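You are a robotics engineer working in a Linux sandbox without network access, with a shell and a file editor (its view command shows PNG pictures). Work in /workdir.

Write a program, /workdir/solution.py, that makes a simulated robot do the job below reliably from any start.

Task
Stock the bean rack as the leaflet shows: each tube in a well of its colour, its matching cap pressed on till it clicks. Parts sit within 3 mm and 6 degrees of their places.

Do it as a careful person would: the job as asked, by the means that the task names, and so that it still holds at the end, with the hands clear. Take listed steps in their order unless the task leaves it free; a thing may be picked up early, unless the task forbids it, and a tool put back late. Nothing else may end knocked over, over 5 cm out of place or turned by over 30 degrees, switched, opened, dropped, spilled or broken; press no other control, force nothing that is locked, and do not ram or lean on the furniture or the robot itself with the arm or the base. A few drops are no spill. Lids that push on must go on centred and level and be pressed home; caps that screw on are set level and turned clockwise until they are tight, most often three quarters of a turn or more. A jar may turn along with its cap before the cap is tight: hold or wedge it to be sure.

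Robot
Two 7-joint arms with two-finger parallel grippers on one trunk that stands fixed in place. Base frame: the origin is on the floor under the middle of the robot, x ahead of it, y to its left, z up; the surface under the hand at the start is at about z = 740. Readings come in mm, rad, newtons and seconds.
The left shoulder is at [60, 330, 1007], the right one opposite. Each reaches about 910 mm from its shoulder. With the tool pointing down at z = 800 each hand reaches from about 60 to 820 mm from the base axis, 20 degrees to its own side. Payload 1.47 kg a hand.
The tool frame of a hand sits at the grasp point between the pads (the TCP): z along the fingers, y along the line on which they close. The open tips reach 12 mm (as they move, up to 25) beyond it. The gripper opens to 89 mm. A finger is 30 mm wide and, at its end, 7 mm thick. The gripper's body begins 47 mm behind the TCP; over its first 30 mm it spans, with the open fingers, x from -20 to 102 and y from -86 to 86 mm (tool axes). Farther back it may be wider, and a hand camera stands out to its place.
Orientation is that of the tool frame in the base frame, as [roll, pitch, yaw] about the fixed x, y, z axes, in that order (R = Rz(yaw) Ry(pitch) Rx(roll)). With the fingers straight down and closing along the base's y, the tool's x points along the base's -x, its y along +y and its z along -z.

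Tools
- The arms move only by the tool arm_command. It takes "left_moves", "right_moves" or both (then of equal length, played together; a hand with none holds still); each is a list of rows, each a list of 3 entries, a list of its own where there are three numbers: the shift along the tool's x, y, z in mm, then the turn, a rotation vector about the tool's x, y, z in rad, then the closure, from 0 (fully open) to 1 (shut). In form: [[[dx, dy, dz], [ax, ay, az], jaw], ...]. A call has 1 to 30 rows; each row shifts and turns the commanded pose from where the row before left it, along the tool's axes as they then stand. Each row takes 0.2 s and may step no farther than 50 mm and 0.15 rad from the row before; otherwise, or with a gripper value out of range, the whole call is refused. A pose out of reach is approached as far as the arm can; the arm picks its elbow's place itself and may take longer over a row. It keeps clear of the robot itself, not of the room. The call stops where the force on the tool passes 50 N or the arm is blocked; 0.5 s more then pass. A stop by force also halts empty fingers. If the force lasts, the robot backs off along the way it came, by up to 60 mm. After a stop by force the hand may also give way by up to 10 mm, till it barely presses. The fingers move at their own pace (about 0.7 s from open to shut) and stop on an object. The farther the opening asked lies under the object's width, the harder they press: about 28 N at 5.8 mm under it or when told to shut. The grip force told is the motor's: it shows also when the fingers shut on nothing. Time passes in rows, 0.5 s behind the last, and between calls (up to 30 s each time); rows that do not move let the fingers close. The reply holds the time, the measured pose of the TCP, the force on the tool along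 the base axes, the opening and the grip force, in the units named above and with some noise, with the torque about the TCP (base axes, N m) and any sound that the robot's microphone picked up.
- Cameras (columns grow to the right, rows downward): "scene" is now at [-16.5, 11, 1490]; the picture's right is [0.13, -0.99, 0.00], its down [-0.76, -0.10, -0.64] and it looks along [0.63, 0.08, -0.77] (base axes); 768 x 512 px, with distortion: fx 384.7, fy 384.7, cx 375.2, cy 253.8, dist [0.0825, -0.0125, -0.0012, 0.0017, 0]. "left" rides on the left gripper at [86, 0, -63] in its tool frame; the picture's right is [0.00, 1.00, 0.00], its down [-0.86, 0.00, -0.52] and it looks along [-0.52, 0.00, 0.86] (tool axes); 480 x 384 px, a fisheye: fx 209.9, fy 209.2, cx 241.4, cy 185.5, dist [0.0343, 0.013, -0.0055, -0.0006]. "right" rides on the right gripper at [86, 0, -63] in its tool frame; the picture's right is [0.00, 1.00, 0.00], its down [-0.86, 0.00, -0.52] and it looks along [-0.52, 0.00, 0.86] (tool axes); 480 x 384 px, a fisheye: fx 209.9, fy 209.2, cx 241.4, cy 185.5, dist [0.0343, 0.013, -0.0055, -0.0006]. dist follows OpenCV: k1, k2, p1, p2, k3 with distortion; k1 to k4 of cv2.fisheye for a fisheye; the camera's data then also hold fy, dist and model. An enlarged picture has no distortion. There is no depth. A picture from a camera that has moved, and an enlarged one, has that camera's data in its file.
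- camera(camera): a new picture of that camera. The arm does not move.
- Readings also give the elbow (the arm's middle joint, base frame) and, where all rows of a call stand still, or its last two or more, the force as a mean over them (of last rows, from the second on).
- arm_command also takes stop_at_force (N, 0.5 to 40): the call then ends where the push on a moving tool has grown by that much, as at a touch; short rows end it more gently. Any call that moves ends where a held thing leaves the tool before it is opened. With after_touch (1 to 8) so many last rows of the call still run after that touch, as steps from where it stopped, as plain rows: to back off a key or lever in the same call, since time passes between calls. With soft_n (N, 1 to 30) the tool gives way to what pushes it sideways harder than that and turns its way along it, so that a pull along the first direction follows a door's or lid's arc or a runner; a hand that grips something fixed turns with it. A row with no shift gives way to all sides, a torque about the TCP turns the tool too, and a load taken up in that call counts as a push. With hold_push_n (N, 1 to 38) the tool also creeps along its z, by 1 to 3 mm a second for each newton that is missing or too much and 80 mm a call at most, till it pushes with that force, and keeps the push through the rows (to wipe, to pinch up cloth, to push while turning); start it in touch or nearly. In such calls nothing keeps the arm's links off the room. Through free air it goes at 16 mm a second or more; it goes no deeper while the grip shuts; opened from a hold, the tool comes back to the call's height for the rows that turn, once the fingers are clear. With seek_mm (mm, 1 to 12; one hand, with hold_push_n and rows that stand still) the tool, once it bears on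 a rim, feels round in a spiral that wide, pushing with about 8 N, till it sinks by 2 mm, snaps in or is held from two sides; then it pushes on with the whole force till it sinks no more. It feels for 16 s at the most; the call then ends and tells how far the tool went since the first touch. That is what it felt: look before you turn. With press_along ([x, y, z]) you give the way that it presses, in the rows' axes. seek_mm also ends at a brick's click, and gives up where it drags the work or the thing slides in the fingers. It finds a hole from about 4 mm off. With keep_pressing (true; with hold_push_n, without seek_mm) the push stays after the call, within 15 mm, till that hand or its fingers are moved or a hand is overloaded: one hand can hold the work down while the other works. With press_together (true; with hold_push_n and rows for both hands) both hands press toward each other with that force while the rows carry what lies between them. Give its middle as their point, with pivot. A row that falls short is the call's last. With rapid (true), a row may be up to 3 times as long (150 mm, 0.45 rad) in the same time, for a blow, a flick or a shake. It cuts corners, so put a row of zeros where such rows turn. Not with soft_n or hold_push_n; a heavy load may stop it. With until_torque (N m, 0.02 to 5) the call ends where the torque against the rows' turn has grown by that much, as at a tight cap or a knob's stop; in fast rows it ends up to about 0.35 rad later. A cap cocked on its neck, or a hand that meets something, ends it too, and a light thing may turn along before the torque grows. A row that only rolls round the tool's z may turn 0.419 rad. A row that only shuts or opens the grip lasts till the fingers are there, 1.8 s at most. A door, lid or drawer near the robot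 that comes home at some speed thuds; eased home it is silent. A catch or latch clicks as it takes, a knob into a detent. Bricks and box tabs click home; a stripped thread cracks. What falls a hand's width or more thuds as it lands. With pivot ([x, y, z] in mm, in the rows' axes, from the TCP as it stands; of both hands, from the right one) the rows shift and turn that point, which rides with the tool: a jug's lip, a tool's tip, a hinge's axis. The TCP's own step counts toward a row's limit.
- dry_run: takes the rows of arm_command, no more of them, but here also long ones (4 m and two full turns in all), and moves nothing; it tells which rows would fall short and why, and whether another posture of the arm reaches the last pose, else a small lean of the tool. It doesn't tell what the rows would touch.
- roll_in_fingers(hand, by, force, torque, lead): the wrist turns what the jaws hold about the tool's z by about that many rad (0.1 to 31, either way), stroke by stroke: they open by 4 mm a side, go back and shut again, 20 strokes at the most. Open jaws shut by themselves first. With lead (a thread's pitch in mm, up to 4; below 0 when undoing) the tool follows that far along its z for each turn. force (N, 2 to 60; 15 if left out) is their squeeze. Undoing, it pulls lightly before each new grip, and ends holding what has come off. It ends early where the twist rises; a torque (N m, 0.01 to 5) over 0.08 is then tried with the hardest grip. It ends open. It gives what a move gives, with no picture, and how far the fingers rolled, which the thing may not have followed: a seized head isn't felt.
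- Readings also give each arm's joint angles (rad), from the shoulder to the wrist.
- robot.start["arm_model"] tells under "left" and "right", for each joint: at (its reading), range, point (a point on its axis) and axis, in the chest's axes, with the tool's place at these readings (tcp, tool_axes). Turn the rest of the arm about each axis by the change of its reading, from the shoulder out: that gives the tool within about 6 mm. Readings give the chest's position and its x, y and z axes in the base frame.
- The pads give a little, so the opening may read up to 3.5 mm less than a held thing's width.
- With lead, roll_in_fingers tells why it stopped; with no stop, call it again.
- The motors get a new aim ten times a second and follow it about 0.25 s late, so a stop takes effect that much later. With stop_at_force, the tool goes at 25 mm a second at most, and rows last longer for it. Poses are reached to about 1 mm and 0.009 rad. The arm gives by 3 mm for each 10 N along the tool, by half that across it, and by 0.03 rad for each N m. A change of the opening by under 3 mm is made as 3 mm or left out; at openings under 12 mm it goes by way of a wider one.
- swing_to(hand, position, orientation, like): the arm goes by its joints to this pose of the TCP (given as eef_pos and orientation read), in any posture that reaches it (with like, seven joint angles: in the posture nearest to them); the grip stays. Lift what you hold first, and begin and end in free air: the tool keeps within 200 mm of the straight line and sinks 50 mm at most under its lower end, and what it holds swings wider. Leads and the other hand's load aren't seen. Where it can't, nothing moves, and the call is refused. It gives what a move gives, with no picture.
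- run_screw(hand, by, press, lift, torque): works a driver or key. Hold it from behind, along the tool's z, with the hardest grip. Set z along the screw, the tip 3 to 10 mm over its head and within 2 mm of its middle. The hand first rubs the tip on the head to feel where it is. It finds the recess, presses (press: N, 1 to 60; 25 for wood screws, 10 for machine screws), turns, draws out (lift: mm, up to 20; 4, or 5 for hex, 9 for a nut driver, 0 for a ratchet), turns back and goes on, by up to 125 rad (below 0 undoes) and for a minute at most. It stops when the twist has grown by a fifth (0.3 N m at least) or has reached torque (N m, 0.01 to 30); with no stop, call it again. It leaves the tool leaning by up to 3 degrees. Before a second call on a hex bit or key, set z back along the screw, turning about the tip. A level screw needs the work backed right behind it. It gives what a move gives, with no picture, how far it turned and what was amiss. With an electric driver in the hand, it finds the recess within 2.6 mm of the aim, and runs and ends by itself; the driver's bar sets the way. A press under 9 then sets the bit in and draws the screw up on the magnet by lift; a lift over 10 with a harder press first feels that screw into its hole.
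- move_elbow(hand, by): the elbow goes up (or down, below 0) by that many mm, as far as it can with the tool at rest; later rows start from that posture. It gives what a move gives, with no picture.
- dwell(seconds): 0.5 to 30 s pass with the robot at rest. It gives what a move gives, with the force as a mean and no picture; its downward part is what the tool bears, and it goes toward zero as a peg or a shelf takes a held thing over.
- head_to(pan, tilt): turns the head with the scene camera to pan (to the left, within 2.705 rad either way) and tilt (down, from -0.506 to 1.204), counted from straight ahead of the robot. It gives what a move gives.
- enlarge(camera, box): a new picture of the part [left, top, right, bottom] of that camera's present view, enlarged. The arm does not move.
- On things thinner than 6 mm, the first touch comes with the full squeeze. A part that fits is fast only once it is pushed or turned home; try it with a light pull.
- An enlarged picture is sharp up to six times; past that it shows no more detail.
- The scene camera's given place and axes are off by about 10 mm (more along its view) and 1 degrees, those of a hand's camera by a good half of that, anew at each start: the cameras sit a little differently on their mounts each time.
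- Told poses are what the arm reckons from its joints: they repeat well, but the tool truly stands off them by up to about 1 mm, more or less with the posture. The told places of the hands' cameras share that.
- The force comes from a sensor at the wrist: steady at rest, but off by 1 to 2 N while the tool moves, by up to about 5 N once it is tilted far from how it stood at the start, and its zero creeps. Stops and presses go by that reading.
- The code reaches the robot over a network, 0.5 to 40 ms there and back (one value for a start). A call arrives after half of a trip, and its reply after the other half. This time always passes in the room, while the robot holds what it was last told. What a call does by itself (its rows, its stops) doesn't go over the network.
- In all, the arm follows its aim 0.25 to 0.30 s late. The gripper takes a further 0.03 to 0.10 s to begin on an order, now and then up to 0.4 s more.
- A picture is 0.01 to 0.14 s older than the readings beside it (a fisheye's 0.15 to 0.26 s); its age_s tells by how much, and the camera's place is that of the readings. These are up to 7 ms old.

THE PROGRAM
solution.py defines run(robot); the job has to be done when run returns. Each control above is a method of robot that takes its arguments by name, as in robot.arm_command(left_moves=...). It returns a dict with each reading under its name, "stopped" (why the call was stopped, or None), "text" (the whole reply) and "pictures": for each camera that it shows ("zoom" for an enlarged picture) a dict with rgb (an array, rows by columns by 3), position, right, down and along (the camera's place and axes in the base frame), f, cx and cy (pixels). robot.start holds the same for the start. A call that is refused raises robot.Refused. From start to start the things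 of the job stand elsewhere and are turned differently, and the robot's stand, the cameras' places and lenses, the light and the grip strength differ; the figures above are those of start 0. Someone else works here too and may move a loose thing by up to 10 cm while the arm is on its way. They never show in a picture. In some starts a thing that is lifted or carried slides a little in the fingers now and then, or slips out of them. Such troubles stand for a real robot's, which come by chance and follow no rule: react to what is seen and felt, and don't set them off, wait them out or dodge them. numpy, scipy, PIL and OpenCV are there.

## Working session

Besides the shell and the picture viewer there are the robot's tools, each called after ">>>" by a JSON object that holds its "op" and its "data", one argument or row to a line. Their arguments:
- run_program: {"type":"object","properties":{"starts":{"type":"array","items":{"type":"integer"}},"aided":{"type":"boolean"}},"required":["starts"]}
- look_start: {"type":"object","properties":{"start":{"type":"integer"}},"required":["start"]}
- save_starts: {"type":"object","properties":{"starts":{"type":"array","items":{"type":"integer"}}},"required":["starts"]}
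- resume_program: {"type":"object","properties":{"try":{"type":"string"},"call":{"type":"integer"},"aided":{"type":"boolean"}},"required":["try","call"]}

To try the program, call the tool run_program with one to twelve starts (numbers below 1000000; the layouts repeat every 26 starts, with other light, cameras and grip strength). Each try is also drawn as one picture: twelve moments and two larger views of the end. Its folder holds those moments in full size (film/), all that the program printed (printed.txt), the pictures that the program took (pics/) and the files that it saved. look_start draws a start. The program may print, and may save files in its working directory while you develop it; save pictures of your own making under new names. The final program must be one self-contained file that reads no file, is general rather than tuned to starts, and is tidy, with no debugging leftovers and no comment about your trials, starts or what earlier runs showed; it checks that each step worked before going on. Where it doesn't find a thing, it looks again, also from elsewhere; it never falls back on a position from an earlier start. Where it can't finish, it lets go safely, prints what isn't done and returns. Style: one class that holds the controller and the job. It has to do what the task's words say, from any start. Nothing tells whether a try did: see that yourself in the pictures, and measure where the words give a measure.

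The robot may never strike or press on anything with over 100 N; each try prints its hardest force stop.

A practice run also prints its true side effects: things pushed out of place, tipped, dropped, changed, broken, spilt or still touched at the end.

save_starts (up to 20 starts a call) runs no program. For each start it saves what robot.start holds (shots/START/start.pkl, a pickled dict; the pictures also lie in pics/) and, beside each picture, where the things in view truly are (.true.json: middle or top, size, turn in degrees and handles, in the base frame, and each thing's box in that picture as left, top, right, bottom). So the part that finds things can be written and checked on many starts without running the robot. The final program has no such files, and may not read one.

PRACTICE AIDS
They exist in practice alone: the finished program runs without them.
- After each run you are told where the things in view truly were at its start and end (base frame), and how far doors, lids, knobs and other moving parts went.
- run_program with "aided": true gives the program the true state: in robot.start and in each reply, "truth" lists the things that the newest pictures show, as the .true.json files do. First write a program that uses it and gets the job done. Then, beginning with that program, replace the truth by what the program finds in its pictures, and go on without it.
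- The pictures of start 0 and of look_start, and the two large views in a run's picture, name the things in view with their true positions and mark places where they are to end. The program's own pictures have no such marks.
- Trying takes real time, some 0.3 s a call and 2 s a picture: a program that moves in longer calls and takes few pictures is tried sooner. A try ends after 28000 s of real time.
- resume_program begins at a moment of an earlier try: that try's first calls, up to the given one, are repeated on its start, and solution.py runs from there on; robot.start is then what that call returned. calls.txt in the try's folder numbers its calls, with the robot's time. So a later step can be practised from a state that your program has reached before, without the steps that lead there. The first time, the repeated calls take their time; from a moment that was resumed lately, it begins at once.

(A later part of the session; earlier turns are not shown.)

```bash
cd /workdir/dev && cat src/40_plan.py src/50_arm.py
```

```text
    # ------------------------------------------------------------------ room for the hand

    def leaflet_distance(self, points):
        """A lower bound of the distance to the leaflet and the stand behind it."""
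        corners, along, normal = self.leaflet.corners, self.leaflet.along, self.leaflet.normal
        normals = np.array([normal, along, -along, UP])
        return np.max(points @ normals.T - np.max(corners @ normals.T, axis=0), axis=-1)

    @staticmethod
    def cells(points):
        rows, columns = (np.clip(points[..., i] - MAP_ORIGIN[i] + 0.5, 0, MAP_SHAPE[i] - 1).astype(np.int32) for i in (0, 1))
        return rows * MAP_SHAPE[1] + columns

    def add_part(self, heights, part):
        rim = circle(170) @ frame_along(part.axis).T
        for start, end, radius in SHAPES[part.kind].solid:
            profile = [(height, radius) for height in np.arange(start, end, 0.7)]
            profile += list(product((start, end), np.arange(radius, 0, -0.7)))
            points = np.vstack([part.base + part.axis * height + rim * size for height, size in profile])
            np.maximum.at(heights.ravel(), self.cells(points), points[:, 2].astype(np.float32))

    def terrain(self, without=None):
        """The height of the top of everything over the table, once for each of the margins."""
        heights = np.full(MAP_SHAPE, TABLE_Z, np.float32)

        def slab(corners, z):
            cells = np.round(16 * (np.asarray(corners)[:, 1::-1] - MAP_ORIGIN[::-1])).astype(np.int32)
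            cv2.fillConvexPoly(heights, cv2.convexHull(cells), float(z), shift=4)

        for board in self.boards:
            slab(board, TABLE_Z + BOARD_HEIGHT)
        for collar in self.collars:
            slab(collar + circle(16)[:, :2] * COLLAR_RADIUS, TABLE_Z + BOARD_HEIGHT + COLLAR_HEIGHT)
        if self.leaflet:
            for near, z in ((-RACK_HALF[1], LOW_TIER), (0.0, HIGH_TIER)):
                slab(self.on_rack(list(product(RACK_HALF[0] * np.array([-1, 1]), (near, RACK_HALF[1]), [0]))), TABLE_Z + z)
            foot, top = self.leaflet.corners[:2], self.leaflet.corners[2:]
            for share in np.linspace(0, 1, 60):
                edge = foot + (top - foot) * share
                slab(np.vstack([edge, top - self.leaflet.normal * 200]), edge[:, 2].max() + 5)
            wall = max(top[:, 0].max() + 45, WORK_AREA[-1, 0])
            heights[int(wall - MAP_ORIGIN[0]):] = 2 * TABLE_Z
        for part in self.loose + self.stocked_parts():
            if part is not without:
                self.add_part(heights, part)
        maps = []
        for margin, growth in zip(MARGINS, np.diff([0, *MARGINS])):
            shape = cv2.MORPH_ELLIPSE if growth < 6 else cv2.MORPH_RECT
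            heights = cv2.dilate(heights, cv2.getStructuringElement(shape, (2 * growth + 1,) * 2))
            on_floor = (heights < TABLE_Z + BOARD_HEIGHT + 1) & (margin < MARGINS[-1])
            maps.append((heights + np.where(on_floor, np.float32(1.8), np.float32(margin + 0.8))).ravel())
        return maps

    @staticmethod
    def tip_length(opening):
        """How far the fingers reach beyond the TCP."""
        return np.sqrt(3025 - (opening / 2 - 9) ** 2) - 29.9

    def hand_points(self, opening, with_body=True):
        finger = np.vstack([box_points(FINGER_BOXES[:2], 7.0), box_points(FINGER_BOXES[2:], 12.0)])
        finger = finger + [0, opening / 2, self.tip_length(opening)]
        return np.vstack([finger, finger * [1, -1, 1]] + [box_points(BODY_BOXES, 24.0)] * with_body)

    def load_points(self, hand):
        """The hand and what it holds, in its tool frame."""
        points = self.hand_points(self.reading[hand + "_grip_width"])
        return np.vstack([points, self.hull_points(self.held[hand])]) if self.held[hand] else points

    @staticmethod
    def placed(points, positions, axes):
        return positions[:, None].astype(np.float32) + points.astype(np.float32) @ axes.transpose(0, 2, 1).astype(np.float32)

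    def lift_needed(self, terrain, points):
        """For each cloud of points, how far it has to rise to pass over everything near it."""
        return np.max(terrain[-1][self.cells(points)] - points[..., 2], axis=-1)

    # ------------------------------------------------------------------ reach

    def forward(self, hand, joints):
        """For rows of joint angles: the TCP, the tool's axes, and a point on and the direction of each joint."""
        model, count = self.robot.start["arm_model"][hand], len(joints)
        rotation = np.tile(np.transpose(self.robot.start["chest axes"]), (count, 1, 1))
        shift, points, axes = np.tile(self.robot.start["chest position"], (count, 1)), [], []
        for angles, at, point, axis in zip(joints.T, model["at"], np.array(model["point"]), unit(model["axis"])):
            points.append(shift + rotation @ point)
            axes.append(rotation @ axis)
            rotation = rotation @ turn(np.outer(angles - at, axis))
            shift = points[-1] - rotation @ point
        tool = rotation @ np.transpose(model["tool_axes"])
        return shift + rotation @ np.array(model["tcp"]), tool, np.stack(points, axis=1), np.stack(axes, axis=1)

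    def postures(self, hand, positions, axes):
        """Elbow-up joint angles for tool poses, and a cost of each: infinite where it is out of reach."""
        joints = np.tile([0.0, 0.2, 0.0, 1.6, 0.0, 1.3, 0.0], (len(positions), 1))
        shoulder = self.forward(hand, joints[:1])[2][0, 0]
        wrists = positions - 250 * axes[:, :, 2] - shoulder
        joints[:, 0] = -SIDE[hand] * np.arctan2(wrists[:, 1], wrists[:, 0])
        _, tool, _, spins = self.forward(hand, joints)
        twist = Rotation.from_matrix(tool.transpose(0, 2, 1) @ axes).as_quat(canonical=True)
        joints[:, 6] = 2 * np.arctan2(twist[:, 2], twist[:, 3]) * np.sum(spins[:, 6] * tool[:, :, 2], axis=1)
        for _ in range(9):
            tcp, tool, points, spins = self.forward(hand, joints)
            error = np.hstack([(positions - tcp) / 300, Rotation.from_matrix(axes @ tool.transpose(0, 2, 1)).as_rotvec()])
            jacobian = np.concatenate([np.cross(spins, tcp[:, None] - points) / 300, spins], axis=2)
            jacobian[:, 2] = 0
            step = np.linalg.solve(jacobian @ jacobian.transpose(0, 2, 1) + 1e-3 * np.eye(7), jacobian @ error[..., None])
            joints += step[..., 0] / np.maximum(np.abs(step).max(axis=1) / 0.7, 1)
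        joints[:, 6] = (joints[:, 6] + np.pi) % (2 * np.pi) - np.pi
        low, high = np.transpose(self.robot.start["arm_model"][hand]["range"])
        room = np.minimum(joints - low, high - joints).min(axis=1)
        stretch = np.linalg.norm(points[:, 5] - shoulder, axis=1)
        crossing = np.maximum(-SIDE[hand] * (wrists[:, 1] + shoulder[1]) - 40, 0)
        costs = (np.maximum(stretch - 590, 0) / 40) ** 2 + (crossing / 110) ** 2 + 2 * np.maximum(0.7 - room, 0)
        costs += 0.25 * joints[:, 4] ** 2 + 0.04 * joints[:, 6] ** 2
        fine = (np.abs(error).max(axis=1) < 0.01) & (room > 0.2) & (stretch < FULL_STRETCH) & (crossing < 240)
        return joints, np.where(fine & (joints[:, 5] > 0.15) & (np.abs(joints[:, 4]) < 1.7), costs, np.inf)

    # ------------------------------------------------------------------ grasps

    def grasps(self, part):
        """Ways to hold a part, as its pose in the tool frame, each with its width and a cost."""
        grasps = []
        for low, high, radius in SHAPES[part.kind].grips:
            tip, hand = self.tip_length(2 * radius), self.hand_points(2 * radius + 2)
            for lean, depth, height in product(LEANS, (-3, 2.5, 6, 13), np.linspace(low, high, 5 + (high - low > 50) * 2)):
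                axis = np.array([np.sin(lean), 0, -np.cos(lean)])
                grasp = self.posed(part, UP * (tip - depth) - axis * height, axis)
                line = grasp.base + np.outer(np.linspace(low, high, 30), axis)
                inset = np.minimum(16 - np.abs(line[:, 0]), np.minimum(tip - line[:, 2], line[:, 2] - tip + 39))
                contact = np.mean(inset > 1.5) * (high - low) / min(high - low, 28)
                if contact > 0.45 and self.distance_to(grasp, hand).min() > 0.3 and self.hull_points(grasp)[:, 2].min() > -40:
                    grasp.width = 2 * radius
                    grasp.cost = 4 * (1 - min(contact, 1)) + 0.3 * max(6 - inset.max(), 0)
                    grasp.cost += 0.4 * (part.kind == "tube" and np.hypot(*(self.mark_middle(grasp)[::2] - [0, 5])) < 28)
                    grasps.append(grasp)
        return grasps

    def hand_poses(self, grasps, part, terrain):
        """The tool's poses that hold a part with each grasp, spun about its axis, and what their room costs."""
        spins = frame_along(part.axis) @ turn(np.outer(np.arange(24) * np.pi / 12, UP))
        held_axes = np.array([grasp.axis for grasp in grasps])
        across = unit(np.cross([0, 1, 0], held_axes))
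        frames = np.stack([across, np.cross(held_axes, across), held_axes], axis=-1)
        axes = spins[None] @ frames.transpose(0, 2, 1)[:, None]
        positions = part.base - np.einsum("gsij,gj->gsi", axes, np.array([grasp.base for grasp in grasps]))
        tilts = angle_between(axes[..., 2], -UP)
        own = np.zeros(MAP_SHAPE, np.float32)
        self.add_part(own, part)
        poses = Record(positions=positions, axes=axes, grades=np.zeros(tilts.shape, int), lifts=np.zeros(tilts.shape))
        part_lift = self.lift_needed(terrain, self.hull_points(part))
        widths = np.array([grasp.width for grasp in grasps])
        for width in np.unique(widths):
            upright = (tilts < STEEPEST_TILT) & (widths == width)[:, None]
            points = self.placed(self.hand_points(width + FINGER_PLAY), positions[upright], axes[upright])
            cells, shut = self.cells(points), self.placed(self.hand_points(width, False), positions[upright], axes[upright])
            passes = np.all(points[..., 2] > own.ravel()[cells], axis=1) & np.all(shut[..., 2] > terrain[0][self.cells(shut)], axis=1)
            poses.grades[upright] = passes * sum(np.all(points[..., 2] > heights[cells], axis=1) for heights in terrain[:-1])
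            poses.lifts[upright] = np.maximum(self.lift_needed(terrain, points), max(part_lift, 35)) + 4
        poses.costs = MARGIN_COSTS[poses.grades] + 2.5 * tilts ** 2
        return poses

    def reach_costs(self, hand, poses, wanted):
        """The costs of poses with the arm's share, for the wanted grasps: down at the part and lifted."""
        costs = np.full(poses.costs.shape, np.inf)
        chosen = np.isfinite(poses.costs) & wanted[:, None]
        if chosen.any():
            lifted = poses.positions[chosen] + np.outer(poses.lifts[chosen], UP)
            reach = self.postures(hand, np.vstack([poses.positions[chosen], lifted]), np.vstack([poses.axes[chosen]] * 2))[1]
            noise = self.random.random(chosen.sum()) * 0.4 * min(self.setbacks, 5)
            costs[chosen] = poses.costs[chosen] + reach.reshape(2, -1).mean(axis=0) + noise
        return costs

    def mark_in_sight(self, grasp):
        """Whether the hand's own camera can measure a part that is held like this."""
        sight = CAMERA_AT - self.mark_middle(grasp)
        return grasp.kind in ("cap", "funnel") or np.sin(angle_between(sight, grasp.axis)) > 0.36

    def plan_transfer(self, part, goal, terrain):
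        """The cheapest hand, grasp and pose to take a part with so that it can be put at the goal, or None."""
        grasps = self.grasps(part)
        take, put = self.hand_poses(grasps, part, terrain), self.hand_poses(grasps, goal, terrain)
        own_costs = np.array([grasp.cost + 1.5 * (not self.mark_in_sight(grasp)) for grasp in grasps])
        rough = own_costs + take.costs.min(axis=1) + put.costs.min(axis=1)
        leans = np.array([grasp.axis for grasp in grasps]).round(3)
        alike = np.all(leans[:, None] == leans[None], axis=2)
        wanted = np.isfinite(rough) & (np.sum(alike & (rough[None] < rough[:, None]), axis=1) < 3)
        plans = []
        for hand in SIDE:
            costs = self.reach_costs(hand, take, wanted)
            costs += (own_costs + self.reach_costs(hand, put, np.isfinite(costs).any(axis=1)).min(axis=1))[:, None]
            best = np.unravel_index(np.argmin(costs), costs.shape)
            plans.append(Record(hand=hand, cost=costs[best], grasp=grasps[best[0]], position=take.positions[best],
                                axes=take.axes[best], lift=take.lifts[best], grade=take.grades[best], part=part, goal=goal))
        plan = min(plans, key=lambda plan: plan.cost)
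        return plan if np.isfinite(plan.cost) else None

    def plan_putting(self, hand, goal):
        """The best pose to put the held part at the goal with, or to let it go just short of it; or None."""
        terrain = self.terrain()
        for short in (0, 2, 5, 9):
            poses = self.hand_poses([self.held[hand]], self.posed(goal, goal.base + UP * short, goal.axis), terrain)
            costs = self.reach_costs(hand, poses, np.array([True]))[0]
            best = 0, np.argmin(costs)
            if np.isfinite(costs.min()):
                return Record(position=poses.positions[best], axes=poses.axes[best], lift=poses.lifts[best], short=short)
        return None

    def plan_press(self, cap):
        """The best hand and pose that hold the shut fingers' tips just over the middle of a cap."""
        touches = []
        for lean in LEANS[np.abs(LEANS) < 0.9]:
            axis = np.array([0, np.sin(lean), -np.cos(lean)])
            edge = np.array([0, -FINGER_BOXES[0][3] * np.sign(lean), self.tip_length(0)])
            touches.append(self.posed(cap, edge - axis * (SHAPES["cap"].height + PRESS_GAP), axis))
            touches[-1].width = 0.0
        poses, plans = self.hand_poses(touches, cap, self.terrain()), []
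        for hand in SIDE:
            costs = self.reach_costs(hand, poses, np.full(len(touches), True)) + 0.5 * (hand in self.parked)
            best = np.unravel_index(np.argmin(costs), costs.shape)
            plans.append(Record(hand=hand, cost=costs[best], position=poses.positions[best], axes=poses.axes[best],
                                lift=poses.lifts[best]))
        plan = min(plans, key=lambda plan: plan.cost)
        if np.isinf(plan.cost):
            raise RuntimeError(f"no room to press the {self.name(cap)}")
        return plan

    def seat(self, kind, well):
        """The pose in which a part is stocked."""
        base = WELLS[well] - UP * WELL_DEPTH
        if kind == "cap":
            base = self.stocked["tube", well].base + UP * (SHAPES["tube"].height - CAP_OVERLAP)
        return Record(kind=kind, colour=self.rack.colours.get(well), base=self.on_rack(base), axis=UP)

    def table_spots(self, part):
        """Poses for a part on the bare table, where both hands reach it: standing, or else lying."""
        cells = np.argwhere(self.bare_table[::5, ::5] > 40) * 5
        spots = np.column_stack([self.from_plan(cells[:, ::-1]), np.full(len(cells), TABLE_Z)])
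        room = self.bare_table[tuple(cells.T)]
        room = np.minimum(room, np.max(np.abs((spots - self.rack.origin) @ self.rack.axes)[:, :2] - RACK_HALF, axis=1))
        for other in self.loose:
            if other is not part:
                room = np.minimum(room, self.distance_to(other, spots + UP * 15))
        costs = np.linalg.norm(spots[:, :2] - [430, 0], axis=1) + 5 * np.maximum(85 - room, 0)
        standing, lying = [], []
        for _ in range(2):
            spot = spots[np.argmin(costs)]
            costs += 300 * (np.linalg.norm(spots - spot, axis=1) < 120)
            standing.append(self.posed(part, spot, UP))
            for axis in np.array([[-1.0, 0, 0], [0, 1, 0], [0, -1, 0]]):
                base = spot - axis * SHAPES[part.kind].height / 2
                lying.append(self.posed(part, base + UP * (TABLE_Z - self.lowest_z(part.kind, base, axis)), axis))
        return standing + lying

    def plan_move(self, part, seat):
        """Take a part straight to its seat if that is easy, else to the table, to be taken anew from there."""
        terrain = self.terrain(without=part)
        direct = seat and part.axis[2] > 0.99 and self.plan_transfer(part, seat, terrain)
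        spots = self.table_spots(part)
        if direct and (direct.cost < 5 or np.linalg.norm(part.base - spots[0].base) < 60):
            return direct
        for spot in spots:
            if staged := self.plan_transfer(part, spot, terrain):
                return direct if direct and direct.cost < staged.cost + 3.5 else staged
        return direct or None

    # ------------------------------------------------------------------ moving

    def command(self, hand, rows, **options):
        """Play rows on one arm. Returns why they were cut short, or None."""
        self.parked.discard(hand)
        for first in range(0, len(rows), 30):
            reply = self.call("arm_command", **{hand + "_moves": rows[first:first + 30]}, **options)
            self.check_hold(hand)
            if reply["stopped"]:
                return reply["stopped"]
        return None

    def check_hold(self, hand):
        part = self.held[hand]
        if part and self.reading[hand + "_grip_width"] < 9:
            self.held[hand] = None
            raise RuntimeError(f"the {self.name(part)} slipped out of the fingers")

    def open_to(self, hand, opening):
        self.jaw[hand] = float(np.clip(1 - opening / FULL_OPENING, 0, 1))
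        self.command(hand, [[[0, 0, 0], [0, 0, 0], self.jaw[hand]]])

    def glide(self, hand, shift, axes=None, step=45.0, **options):
        """Shift the tool along a straight line, turning it to the axes if any are given."""
        frame = self.pose(hand)[1]
        spin = np.zeros(3) if axes is None else Rotation.from_matrix(frame.T @ axes).as_rotvec()
        count = int(max(np.linalg.norm(shift) / step, np.linalg.norm(spin) / 0.14)) + 1
        shifts = shift @ frame @ turn(np.outer(np.arange(count) / count, spin)) / count
        return self.command(hand, [[row.tolist(), (spin / count).tolist(), self.jaw[hand]] for row in shifts], **options)

    def steer(self, hand, target, axes, point=np.zeros(3), tolerance=0.5, **options):
        """Bring a point of the tool frame to the target. Returns why that was cut short, or None."""
        for attempt in range(5):
            position, frame = self.pose(hand)
            turning = Rotation.from_matrix(frame.T @ axes).magnitude() > 0.012
            shift = target - position - (axes if turning else frame) @ point
            if not turning and np.linalg.norm(shift * [1, 1, 0.5]) < tolerance:
                break
            if stopped := self.glide(hand, shift * (0.8 if attempt else 1), axes if turning else None, **options):
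                return stopped
        return None

    def overhead(self, hand, position, axes):
        """A tool position raised to cruising height, or as far towards that as the arm reaches."""
        lowest = position[2] + np.min(self.load_points(hand) @ axes[2])
        positions = position + np.outer(np.linspace(max(CRUISING_Z - lowest, 0), 0, 8), UP)
        reachable = np.isfinite(self.postures(hand, positions, np.tile(axes, (8, 1, 1)))[1])
        return positions[np.argmax(reachable)] if reachable.any() else position

    def rise(self, hand):
        """Lift the hand straight up, clear of everything near it."""
        position, axes = self.pose(hand)
        lift = max(self.lift_needed(self.terrain(), position + self.load_points(hand) @ axes.T), 0)
        target = self.overhead(hand, position + UP * min(lift, 200), axes)
        if target[2] > position[2] + 6:
            self.steer(hand, target, axes, tolerance=3, step=15)

    def swing(self, hand, position, axes):
        """Swing through free air to a pose, by way of a higher one where something is in the way."""
        self.rise(hand)
        terrain, load = self.terrain(), self.load_points(hand)
        start = np.array(self.reading[hand + "_joint angles"])
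        end = self.postures(hand, position[None], axes[None])[0][0]
        for detour in np.linspace(0, 1, 80):
            via = (start + end) / 2 + detour * (UP_AND_IN + 0.25 * self.random.normal(size=7))
            path = np.vstack([np.linspace(start, via, 14), np.linspace(via, end, 14)])
            lifts = self.lift_needed(terrain, self.placed(load, *self.forward(hand, path)[:2]))
            if lifts.max() <= max(8, lifts[0], lifts[-1]):
                break
        else:
            raise RuntimeError("no free way for the arm")
        stops = [(*(pose[0] for pose in self.forward(hand, via[None])[:2]), via)] * bool(detour) + [(position, axes, end)]
        self.parked.discard(hand)
        for stop, frame, joints in stops:
            reply = self.call("swing_to", hand=hand, position=stop.tolist(), like=joints.tolist(),
                              orientation=Rotation.from_matrix(frame).as_euler("xyz").tolist())
            self.check_hold(hand)
            if reply["stopped"]:
                raise RuntimeError(reply["stopped"])

    def park(self, hand):
        if hand not in self.parked:
            self.swing(hand, PARKING * [1, SIDE[hand], 1], turn(UP * 0.6 * SIDE[hand]) @ FINGERS_DOWN)
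            self.parked.add(hand)

    def travel(self, hand, position, axes):
        """Go to a pose, or to cruising height over it, with the other hand out of the way."""
        self.park("left" if hand == "right" else "right")
        self.swing(hand, self.overhead(hand, position, axes), axes)

    def hidden(self, terrain, target, eyes):
        """For each eye, whether something stands between it and the target."""
        rays = target + unit(eyes - target)[:, None] * np.arange(30, 170, 5.0)[:, None]
        return np.any(rays[..., 2] < terrain[2][self.cells(rays)], axis=1)

    def look_from(self, hand, target, offset, yaw, radius, part=None):
        """A view of the target's surroundings, from a free place near this offset and yaw of the hand."""
        terrain, count = self.terrain(without=part), 200
        noise = self.random.normal(size=(count, 4)) * np.linspace(0, 1, count)[:, None]
        elsewhere = turn(UP * self.random.normal() * 0.2 * min(self.setbacks, 3))
        eyes = target + np.linalg.norm(offset) * unit(elsewhere @ unit(offset) + 0.35 * noise[:, :3])
        axes = turn(np.outer(yaw + 0.6 * noise[:, 3], UP)) @ FINGERS_DOWN
        axes = shortest_turn(axes @ CLEAR_SIGHT, target - eyes) @ axes
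        positions = eyes - axes @ CAMERA_AT
        points = self.placed(self.load_points(hand), positions, axes)
        costs = self.postures(hand, positions, axes)[1] + 2 * np.sum(noise ** 2, axis=1)
        costs += 8 * self.hidden(terrain, target, eyes) * (part is not None)
        costs[(self.lift_needed(terrain, points) > -10) | (points[..., 2].min(axis=1) < CRUISING_Z)] = np.inf
        if np.isinf(costs.min()):
            raise RuntimeError("no place to look from")
        self.travel(hand, positions[np.argmin(costs)], axes[np.argmin(costs)])
        return self.look(hand, np.vstack([target + circle(16) * radius, target + UP * 70]), (2, 2))

    def bearing(self, hand, point):
        """The direction from a hand's shoulder to a point, as an angle."""
        return np.arctan2(point[1] - SHOULDER[1] * SIDE[hand], point[0] - SHOULDER[0])
```

```bash
cd /workdir/dev && cat src/60_job.py debug.py build.py ed.py
```

```text
    # ------------------------------------------------------------------ looking around

    def get_ready(self):
        """Find the rack and the leaflet, and calibrate all three cameras on the rack's rings."""
        for hand in SIDE:
            self.park(hand)
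        self.call("head_to", pan=0.1 * self.random.normal() * min(self.setbacks, 1), tilt=HEAD_TILT)
        self.lenses["scene"] = self.call("camera", camera="scene")["pictures"]["scene"]
        self.find_rack(self.look("scene", WORK_AREA, (3, 2)))
        backdrop = self.look("scene", LEAFLET_AREA)
        self.find_leaflet(backdrop)
        middle = self.rack.origin + UP * LOW_TIER
        views = [self.look("scene", middle + circle(16) * 170)]
        for hand, side in SIDE.items():
            for x, y, z, yaw in CALIBRATION_VIEWS:
                views.append(self.look_from(hand, middle, [x, y * side, z], self.bearing(hand, middle) + yaw * side, 135))
        self.calibrate(views)
        self.find_leaflet(backdrop)

    def survey(self):
        """Look over the whole table, each half with the scene camera and twice with its hand's."""
        for hand in SIDE:
            self.park(hand)
        overview = self.look("scene", WORK_AREA, (3, 2))
        try:
            self.follow_rack(overview)
        except RuntimeError:
            self.find_rack(overview)
        self.map_bare_table(self.look("scene", WORK_AREA * [0.6, 1, 1]))
        halves = {hand: [] for hand in SIDE}
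        for hand, side in SIDE.items():
            middle = self.rack.origin + [20, 290 * side, 30]
            for offset in np.array(SURVEY_VIEWS) * [1, side, 1]:
                halves[hand].append(self.look_from(hand, middle, offset, 0.7 * self.bearing(hand, middle + offset), 300))
        self.map_boards([overview, *halves["left"], *halves["right"]])
        for views in halves.values():
            self.find_parts([overview, *views])
        self.seek_missing(overview)

    def missing_seat(self):
        """The seat of a part that is neither stocked, held nor known to lie about, or None."""
        known = [self.name(part) for part in filter(None, [*self.loose, *self.stocked.values(), *self.held.values()])]
        for kind, well in SEATS:
            seat = Record(kind=kind, colour=self.rack.colours.get(well))
            if self.name(seat) not in known:
                return seat
            known.remove(self.name(seat))
        return None

    def seek_missing(self, overview):
        """Look closely where the overview shows the look of a missing part, and then round the rack."""
        visited = []
        while (seat := self.missing_seat()) and len(visited) < 4:
            look = seat.colour or {"mister": "amber", "funnel": "grey"}[seat.kind]
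            explained = self.covered(overview, [self.hull_points(part, 3) for part in self.loose])
            spots = self.at_height(overview, self.blobs(overview, (self.free_cue(overview, look) > 0) & ~explained), TABLE_Z + 20)
            behind = self.on_rack(self.random.permutation(circle(6)) * (RACK_HALF[0], RACK_HALF[1] + 40, 0) + UP * 20)
            spot = next(spot for spot in [*spots, *behind, self.rack.origin + self.random.normal(size=3) * [90, 250, 0]]
                        if self.over_table(spot) and all(np.linalg.norm(spot - other) > 70 for other in visited))
            visited.append(spot)
            self.find_parts([overview, *self.look_closely("left" if spot[1] > 0 else "right", spot)])

    def look_closely(self, hand, target, part=None):
        """Two near views of a place, from either side of the way to the hand's shoulder."""
        yaw = self.bearing(hand, target)
        return [self.look_from(hand, target, turn(UP * (yaw + side)) @ [-150, 0, 235], yaw, 125, part) for side in (-1, 1)]

    def inspect(self, hand, part):
        """Measure a loose part and its neighbours from near by."""
        place = self.mark_middle(part)
        self.find_parts(self.look_closely(hand, place, part))
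        for other in self.loose:
            if self.name(other) == self.name(part) and np.linalg.norm(self.mark_middle(other) - place) < 25:
                return other
        raise RuntimeError(f"the {self.name(part)} is no longer where it was")

    def measure_held(self, hand, view):
        """Measure how the part sits in the fingers. Returns whether it has slid."""
        (position, axes), expected = self.pose(hand), self.held_part(hand)
        part = self.measure(expected, [view], [2, 0.6, 2, 0.004, 0.012, 0.004], (3, 2, 1), axes)
        slid = False
        if part.shares[0] < 0.55 or np.linalg.norm(part.base - expected.base) > 2.5:
            views = [view, self.look("scene", self.hull_points(expected, 40))]
            pads, guesses = position + 10 * axes[:, 2], []
            for angle, sag in product(np.radians([0, -15, 15, -35, 35]), (0, 10)):
                twist = turn(axes[:, 1] * angle)
                guess = self.posed(expected, pads + twist @ (expected.base - pads) - UP * sag, twist @ expected.axis)
                guesses.append(self.measure(guess, views, [8, 0.6, 8, 0.004, 0.2, 0.004], (9, 6, 4, 2, 1.5), axes))
            best = max(guesses, key=lambda guess: guess.shares @ [1, 0.5])
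            if slid := best.shares[0] > max(part.shares[0] - 0.05, 0.5):
                part = best
        if part.shares[0] > 0.4:
            width = self.held[hand].width
            self.held[hand] = self.within(part, position, axes)
            self.held[hand].width = width
        return slid

    def seen_at(self, seat, views):
        """The part as the views show it upright in its seat, or None if it is not there."""
        part = self.measure(seat, views, [2, 2, 1, 0.004, 0.004, 0.004], (4, 3, 2, 1.5))
        return part if part.shares.max() > 0.4 and np.linalg.norm(part.base - seat.base) < 4 else None

    # ------------------------------------------------------------------ handling

    def choose(self, seat):
        """Plan the next move towards filling a seat: of a part that belongs there, or of one that blocks it."""
        parts = [part for part in self.loose if self.name(part) == self.name(seat)]
        if not parts:
            raise RuntimeError(f"no {self.name(seat)} in view")
        parts.sort(key=lambda part: part.base[0] - 300 * part.axis[2] + 150 * self.setbacks * self.random.random())
        gaps = [min(self.distance_to(other, self.hull_points(part)).min() for part in parts) for other in self.loose]
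        blockers = [self.loose[index] for index in np.argsort(gaps)[len(parts):] if gaps[index] < 70]
        for part, goal in [(part, seat) for part in parts] + [(part, None) for part in blockers]:
            if plan := self.plan_move(part, goal):
                if plan := self.plan_move(self.inspect(plan.hand, part), goal):
                    return plan
                break
        raise RuntimeError(f"no room to take a {self.name(seat)}")

    def take(self, plan):
        hand, part = plan.hand, plan.part
        self.travel(hand, plan.position + UP * plan.lift, plan.axes)
        self.open_to(hand, plan.grasp.width + FINGER_PLAY)
        view = self.look(hand, self.hull_points(part, 15))
        seen = self.measure(part, [view], [1.5, 1.5, 0.3, 0.002, 0.002, 0.01], (4, 3, 2, 1.5))
        if seen.shares[0] < 0.3:
            if not self.hidden(self.terrain(without=part), self.mark_middle(part), self.eye(view)[None])[0]:
                raise RuntimeError(f"the {self.name(part)} is no longer where it was")
            seen = part
        position = plan.position + self.mark_middle(seen) - self.mark_middle(part)
        self.steer(hand, position + UP * (plan.lift - 15), plan.axes, tolerance=1)
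        if self.steer(hand, position, plan.axes, tolerance=0.8, step=3, stop_at_force=4):
            if self.pose(hand)[0][2] > position[2] + 2.5:
                raise RuntimeError(f"the fingers met something on their way to the {self.name(part)}")
            self.glide(hand, UP * 1.2)
        self.open_to(hand, 0)
        if abs(self.reading[hand + "_grip_width"] - plan.grasp.width) > 3.5:
            self.open_to(hand, plan.grasp.width + FINGER_PLAY)
            raise RuntimeError(f"the fingers did not close on the {self.name(part)}")
        held = self.within(seen, *self.pose(hand))
        self.held[hand] = self.posed(held, held.base * [1, 0, 1], held.axis * [1, 0, 1])
        self.held[hand].width = plan.grasp.width
        self.loose = [other for other in self.loose if other is not part]
        self.rise(hand)

    def carry(self, hand, goal):
        """Bring the held part over its goal, allowing for any slide in the fingers. Returns how to put it."""
        for _ in range(3):
            put = self.plan_putting(hand, goal)
            if not put:
                break
            self.travel(hand, put.position + UP * put.lift, put.axes)
            if not self.measure_held(hand, self.look(hand, self.hull_points(self.held_part(hand), 12))):
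                return put
        raise RuntimeError(f"the {self.name(goal)} cannot be put down as it is held")

    def let_go(self, hand):
        opening = self.reading[hand + "_grip_width"] + FINGER_PLAY
        self.held[hand] = None
        self.open_to(hand, opening)

    def set_down(self, hand, goal):
        axes = self.carry(hand, goal).axes
        point = self.held[hand].base
        touched = (self.steer(hand, goal.base + UP * 14, axes, point, tolerance=2, step=5, stop_at_force=4)
                   or self.glide(hand, -UP * 36, step=1.5, stop_at_force=3))
        if not touched or self.held_part(hand).base[2] > goal.base[2] + 25:
            raise RuntimeError("the table is not where it should be under the part")
        self.let_go(hand)
        self.loose.append(goal)
        goal.support = 0.5
        self.rise(hand)

    def aim(self, hand, kind, well):
        """The seat as the hand's camera sees it, in the same view as the part that is held over it."""
        held = self.held_part(hand)
        view = self.look(hand, np.vstack([self.hull_points(held, 5), self.on_rack(WELLS[well] + circle(12) * 85)]), (2, 2))
        if self.measure_held(hand, view):
            raise RuntimeError(f"the {self.name(held)} slid in the fingers")
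        height = self.follow_rack(view)
        seat = self.seat(kind, well)
        seat.base[2] += height
        if kind == "cap":
            tube = Record(kind="tube", colour=seat.colour, base=seat.base - UP * (SHAPES["tube"].height - CAP_OVERLAP), axis=UP)
            seat.base += self.measure(tube, [view], [0.7, 0.7, 0.2, 1e-4, 1e-4, 1e-4], (2, 1.5, 1)).base - tube.base
        return seat

    def feel_in(self, hand, seat, put):
        """Tap the held part lightly at the likeliest places of the opening till it goes in."""
        depth = CAP_OVERLAP if seat.kind == "cap" else WELL_DEPTH
        offsets = np.array([[x, y, 0] for x, y in product(np.arange(-4, 4.1, 0.25), repeat=2)])

        def chance(places):
            return 0.95 / (1 + np.exp((np.linalg.norm(offsets[:, :2] - places[..., None, :2], axis=-1) - 0.85) / 0.15))

        belief, chances, drift = (1 + np.sum(offsets ** 2, axis=1) / 3) ** -2.5, chance(offsets), np.zeros(3)
        for _ in range(10):
            above = seat.base + offsets[np.argmax(chances @ belief)] + UP * (depth + 3.5)
            self.steer(hand, above - drift, put.axes, self.held[hand].base, tolerance=0.35, step=3)
            start = self.held_part(hand).base
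            self.glide(hand, -UP * 9, step=0.7, stop_at_force=2.5)
            reached = self.held_part(hand).base
            if reached[2] < seat.base[2] + depth - 3.5:
                self.glide(hand, UP * (seat.base[2] + put.short - 1 - reached[2]), step=1.5, stop_at_force=4)
                return True
            belief = belief * (1 - chance(reached - seat.base))
            drift = 0.5 * drift + 0.5 * (reached - start) * [1, 1, 0]
            self.glide(hand, UP * 4)
        return False

    def put_in(self, hand, kind, well):
        """Put the held part in its seat and see that it sits there."""
        put = self.carry(hand, self.seat(kind, well))
        self.follow_rack(self.look(hand, self.on_rack(WELLS[well] + circle(12) * 130)))
        for _ in range(3):
            above = self.seat(kind, well).base + UP * (WELL_DEPTH + 18)
            if self.steer(hand, above, put.axes, self.held[hand].base, tolerance=1, step=5, stop_at_force=4):
                raise RuntimeError(f"something is in the way of well {well}")
            seat = self.aim(hand, kind, well)
            if self.feel_in(hand, seat, put):
                break
        else:
            raise RuntimeError(f"the {self.name(seat)} does not go in")
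        self.let_go(hand)
        self.stocked[kind, well] = self.within(self.seat(kind, well), self.rack.origin, self.rack.axes)
        self.rise(hand)
        self.confirm(hand, kind, well)

    def confirm(self, hand, kind, well):
        """See that a part sits in its seat, from where the hand is or else from two other places."""
        seat = self.seat(kind, well)
        views = [self.look(hand, np.vstack([self.hull_points(seat, 10), self.on_rack(WELLS[well] + circle(12) * 85)]), (2, 2))]
        self.follow_rack(views[0])
        part = self.seen_at(self.seat(kind, well), views)
        part = part or self.seen_at(self.seat(kind, well), self.look_closely(hand, self.mark_middle(seat)))
        if not part:
            del self.stocked[kind, well]
            raise RuntimeError(f"the {self.name(seat)} is not in its seat")
        self.stocked[kind, well].base[:2] = self.within(part, self.rack.origin, self.rack.axes).base[:2]

    def press(self, well):
        """Press a cap home with the shut fingers' tips, harder and harder till it clicks."""
        cap = self.seat("cap", well)
        plan = self.plan_press(cap)
        hand = plan.hand
        self.travel(hand, plan.position + UP * plan.lift, plan.axes)
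        self.open_to(hand, 0)
        seen = self.seen_at(cap, [self.look(hand, self.hull_points(cap, 15))])
        if not seen:
            raise RuntimeError(f"the {self.name(cap)} is not on its tube")
        position = plan.position + (seen.base - cap.base) * [1, 1, 0]
        self.steer(hand, position, plan.axes, step=15)
        at_rest = self.call("dwell", seconds=0.5)[hand + "_ft_force"][2]
        self.glide(hand, -UP * (PRESS_GAP + 3), step=1.5)
        shifts = []
        for _ in range(20):
            push = self.reading[hand + "_ft_force"][2] - at_rest
            if self.clicks or push > HARDEST_PRESS - 1.5:
                break
            shifts.append((position - self.pose(hand)[0]) * [0.9, 0.9, 0] - UP * min(3.5, 0.3 * (HARDEST_PRESS - push)))
            if self.glide(hand, shifts[-1]):
                break
        self.glide(hand, UP * 2 - sum(shifts, np.zeros(3)), step=6)
        self.rise(hand)
        if not self.clicks:
            raise RuntimeError(f"the {self.name(cap)} did not click")
        self.clicked.add(well)

    # ------------------------------------------------------------------ the job

    def done(self, kind, well):
        return (kind, well) in self.stocked and (kind != "cap" or well in self.clicked)

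    def stock(self, kind, well):
        for hand in SIDE:
            if held := self.held[hand]:
                spots = [spot for spot in self.table_spots(held) if self.plan_putting(hand, spot)]
                if not spots:
                    raise RuntimeError(f"no place to put the {self.name(held)} down")
                self.set_down(hand, spots[0])
        for _ in range(5):
            if (kind, well) in self.stocked:
                break
            seat = self.seat(kind, well)
            plan = self.choose(seat)
            self.take(plan)
            self.clicks = 0
            if plan.goal is seat:
                self.put_in(plan.hand, kind, well)
            else:
                self.set_down(plan.hand, plan.goal)
        if kind == "cap" and (kind, well) in self.stocked:
            self.press(well)
        if not self.done(kind, well):
            raise RuntimeError(f"no way to bring a {kind} to well {well}")

    def persist(self, action, *arguments):
        """Try an action till it works, looking over the table anew after each setback."""
        for self.setbacks in range(TRIES):
            try:
                if self.setbacks and self.bare_table is not None:
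                    self.survey()
                action(*arguments)
                return True
            except (RuntimeError, self.robot.Refused) as trouble:
                print("Setback:", trouble)
        return False

    def run(self):
        if self.persist(self.get_ready) and self.persist(self.survey):
            for kind, well in SEATS:
                if kind != "cap" or self.done("tube", well):
                    self.persist(self.stock, kind, well)
        for hand in SIDE:
            self.park(hand)
        undone = [f"{kind} at well {well}" for kind, well in SEATS if not self.done(kind, well)]
        print("Not done: " + ", ".join(undone) if undone else "The rack is stocked.")


def run(robot):
    BeanRackStocker(robot).run()


# ======================================================================== development only
import sys, time, pickle, traceback, os, resource
np.set_printoptions(precision=2, suppress=True, linewidth=170)
TRUE_KIND = {'bean tube': 'tube', 'tube cap': 'cap', 'bean mister': 'mister', 'dosing funnel': 'funnel'}
Base = BeanRackStocker


class Dev(Base):
    n = 0
    truth = []
    recent = []

    def log(self, *a):
        print('%4d %6.1f' % (self.n, self.reading['t']), *a)

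    def call(self, control, **arguments):
        r = Base.call(self, control, **arguments)
        self.n += 1
        if r.get('truth') and r.get('pictures'):
            self.truth = r['truth']
        extra = [l for l in r['text'].split('\n') if l.startswith('heard')]
        if extra or (r['stopped'] and 'as much as was asked' not in r['stopped']):
            self.log('   !', control, r['stopped'], extra)
        return r

    def brief(self, p):
        s = '%s %s t%.1f' % (self.name(p), p.base.round(1), np.degrees(angle_between(p.axis, UP)))
        if hasattr(p, 'shares'):
            s += ' sh%s' % p.shares
        c = p.base + p.axis * SHAPES[p.kind].height / 2
        ts = [t for t in self.truth if TRUE_KIND.get(t['name']) == p.kind and np.linalg.norm(c - t['centre']) < 20]
        if ts:
            s += ' err%s tt%s' % ((c - ts[0]['centre']).round(1), ts[0]['tilt'])
        return s

    def look(self, *a, **k):
        v = Base.look(self, *a, **k)
        v.n = self.n
        self.recent = self.recent[-3:] + [Record(camera=v.camera, told=v.told, f=v.f, centre=v.centre, n=v.n, maps={},
                                                 rgb=np.nan_to_num(v.rgb * 0.7).clip(0, 255).astype(np.uint8))]
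        return v

    def dump(self, tag, last=1):
        state = {k: getattr(self, k) for k in 'rack leaflet boards collars loose mount held stocked clicked gains jaw parked setbacks'.split()}
        state['reading'] = {k: v for k, v in self.reading.items() if k not in ('pictures', 'arm_model')}
        if tag in ('survey', 'fail'):
            state['bare_table'] = self.bare_table
        views = [dict(v.__dict__, rgb=cv2.imencode('.png', v.rgb)[1]) for v in self.recent[len(self.recent) - last:]]
        pickle.dump((state, views), open('s%04d_%s.pkl' % (self.n, tag), 'wb'))

    def calibrate(self, views):
        Base.calibrate(self, views)
        self.log('calibrated', self.rack.origin, np.degrees(np.arctan2(self.rack.axes[1, 0], self.rack.axes[0, 0])).round(1),
                 {c: m * [1, 1, 1, 1e3, 1e3, 1e3] for c, m in self.mount.items()})

    def survey(self):
        Base.survey(self)
        self.log('survey', len(self.loose), '+', len(self.stocked), 'boards', len(self.boards), len(self.collars), 'cpu %.0f' % time.process_time())
        if not self.stocked:
            for p in self.loose:
                print('      ', self.brief(p))
        self.dump('survey', 4)

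    def stock(self, kind, well):
        self.log('=====', kind, well, 'try', self.setbacks, 'cpu %.0f' % time.process_time())
        try:
            Base.stock(self, kind, well)
        except (RuntimeError, self.robot.Refused) as e:
            self.log('FAIL', kind, well, e)
            self.dump('fail', 4)
            raise

    def inspect(self, hand, part):
        self.dump('preinspect', 0)
        p = Base.inspect(self, hand, part)
        self.dump('inspect', 2)
        self.log('inspect', hand, self.brief(p), 'moved', (p.base - part.base).round(1), len(self.loose))
        return p

    def take(self, plan):
        g = plan.grasp
        self.log('take', plan.hand, 'cost %.1f lean %.0f tilt %.0f grade %d lift %.0f' % (plan.cost, np.degrees(np.arctan2(g.axis[0], -g.axis[2])),
                 np.degrees(angle_between(plan.axes[:, 2], -UP)), plan.grade, plan.lift), 'base', g.base.round(1), '->', plan.goal.base.round(), plan.goal.axis)
        Base.take(self, plan)
        self.log('   held', self.held[plan.hand].base, 'w', self.reading[plan.hand + '_grip_width'])

    def measure(self, part, views, slack, reaches, slack_axes=np.eye(3)):
        p = Base.measure(self, part, views, slack, reaches, slack_axes)
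        who = sys._getframe(1).f_code.co_name
        if who in ('take', 'aim', 'seen_at', 'measure_held') and slack[0] < 5:
            R = self.pose(views[0].camera)[1] if views[0].camera in SIDE else np.eye(3)
            self.log('   ', who, self.brief(p), 'dtool', (p.base - part.base) @ R, 'dang %.1f' % np.degrees(angle_between(p.axis, part.axis)))
            if who in ('take', 'seen_at'):
                self.dump(who, len(views))
        return p

    def measure_held(self, hand, view):
        self.dump('held')
        before = self.held_part(hand)
        slid = Base.measure_held(self, hand, view)
        if slid:
            self.dump('slid', 2)
            self.log('    SLID from', self.brief(before), 'to', self.brief(self.held_part(hand)))
        return slid

    def fit(self, *a, **k):
        self.last_fit = Base.fit(self, *a, **k)
        return self.last_fit

    def follow_rack(self, view):
        o, self.last_fit = self.rack.origin, None
        h = Base.follow_rack(self, view)
        self.log('    rack', view.camera, (self.rack.origin - o)[:2], 'h %.2f' % h, self.last_fit and self.last_fit[2])
        return h

    def feel_in(self, hand, seat, put):
        self.seat_now = seat
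        return Base.feel_in(self, hand, seat, put)

    def glide(self, hand, shift, axes=None, step=45.0, **options):
        who = sys._getframe(1).f_code.co_name
        before = self.held[hand] and self.held_part(hand).base
        r = Base.glide(self, hand, shift, axes, step, **options)
        if who == 'feel_in' and options:
            R = self.pose(hand)[1]
            d = self.held_part(hand).base - self.seat_now.base
            x = unit(R[:, 0] * [1, 1, 0])
            self.log('    tap', self.seat_now.kind, 'from', (before - self.seat_now.base)[:2], 'at', d, 'tool', np.array([d @ x, d @ np.cross(x, UP)]), bool(r),
                     self.reading[hand + '_ft_force'], self.reading[hand + '_ft_torque'])
        if who in ('press', 'set_down'):
            self.log('    ' + who, self.pose(hand)[0], self.reading[hand + '_ft_force'], bool(r))
        return r


def run(robot):
    sys.stdout = open('out.txt', 'w', buffering=1)
    job = Dev(robot)
    try:
        job.run()
    except Exception:
        traceback.print_exc(file=sys.stdout)
        job.dump('fail', 4)
    job.log('END cpu %.0f rss %d' % (time.process_time(), resource.getrusage(resource.RUSAGE_SELF).ru_maxrss / 1024))
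import glob,sys
s=''.join(open(f).read() for f in sorted(glob.glob('/workdir/dev/src/*.py')))
if 'final' not in sys.argv: s+=open('/workdir/dev/debug.py').read()
for a in sys.argv[1:]:
    if a.endswith('.py'): s+='\n\n'+open(a).read()
compile(s,'solution','exec'); open('/workdir/solution.py','w').write(s); print(len(s.split('\n')),'lines')
import glob
def sub(a,b):
    fs=[f for f in glob.glob('/workdir/dev/src/*.py') if a in open(f).read()]
    assert len(fs)==1 and open(fs[0]).read().count(a)==1,(fs,a)
    s=open(fs[0]).read(); open(fs[0],'w').write(s.replace(a,b))
def method(name,text):
    """replace a whole method (with its decorator kept) by text"""
    import re
    fs=[f for f in glob.glob('/workdir/dev/src/*.py') if f'    def {name}(' in open(f).read()]
    assert len(fs)==1,(name,fs); s=open(fs[0]).read(); a=re.search(r'^    def %s\('%name,s,re.M).start()
    m=re.search(r'\n\n+(    def |    @|    # ---|def )',s[a:]); b=a+m.start()+1 if m else len(s)
    open(fs[0],'w').write(s[:a]+text.strip('\n')+'\n'+s[b:])
```

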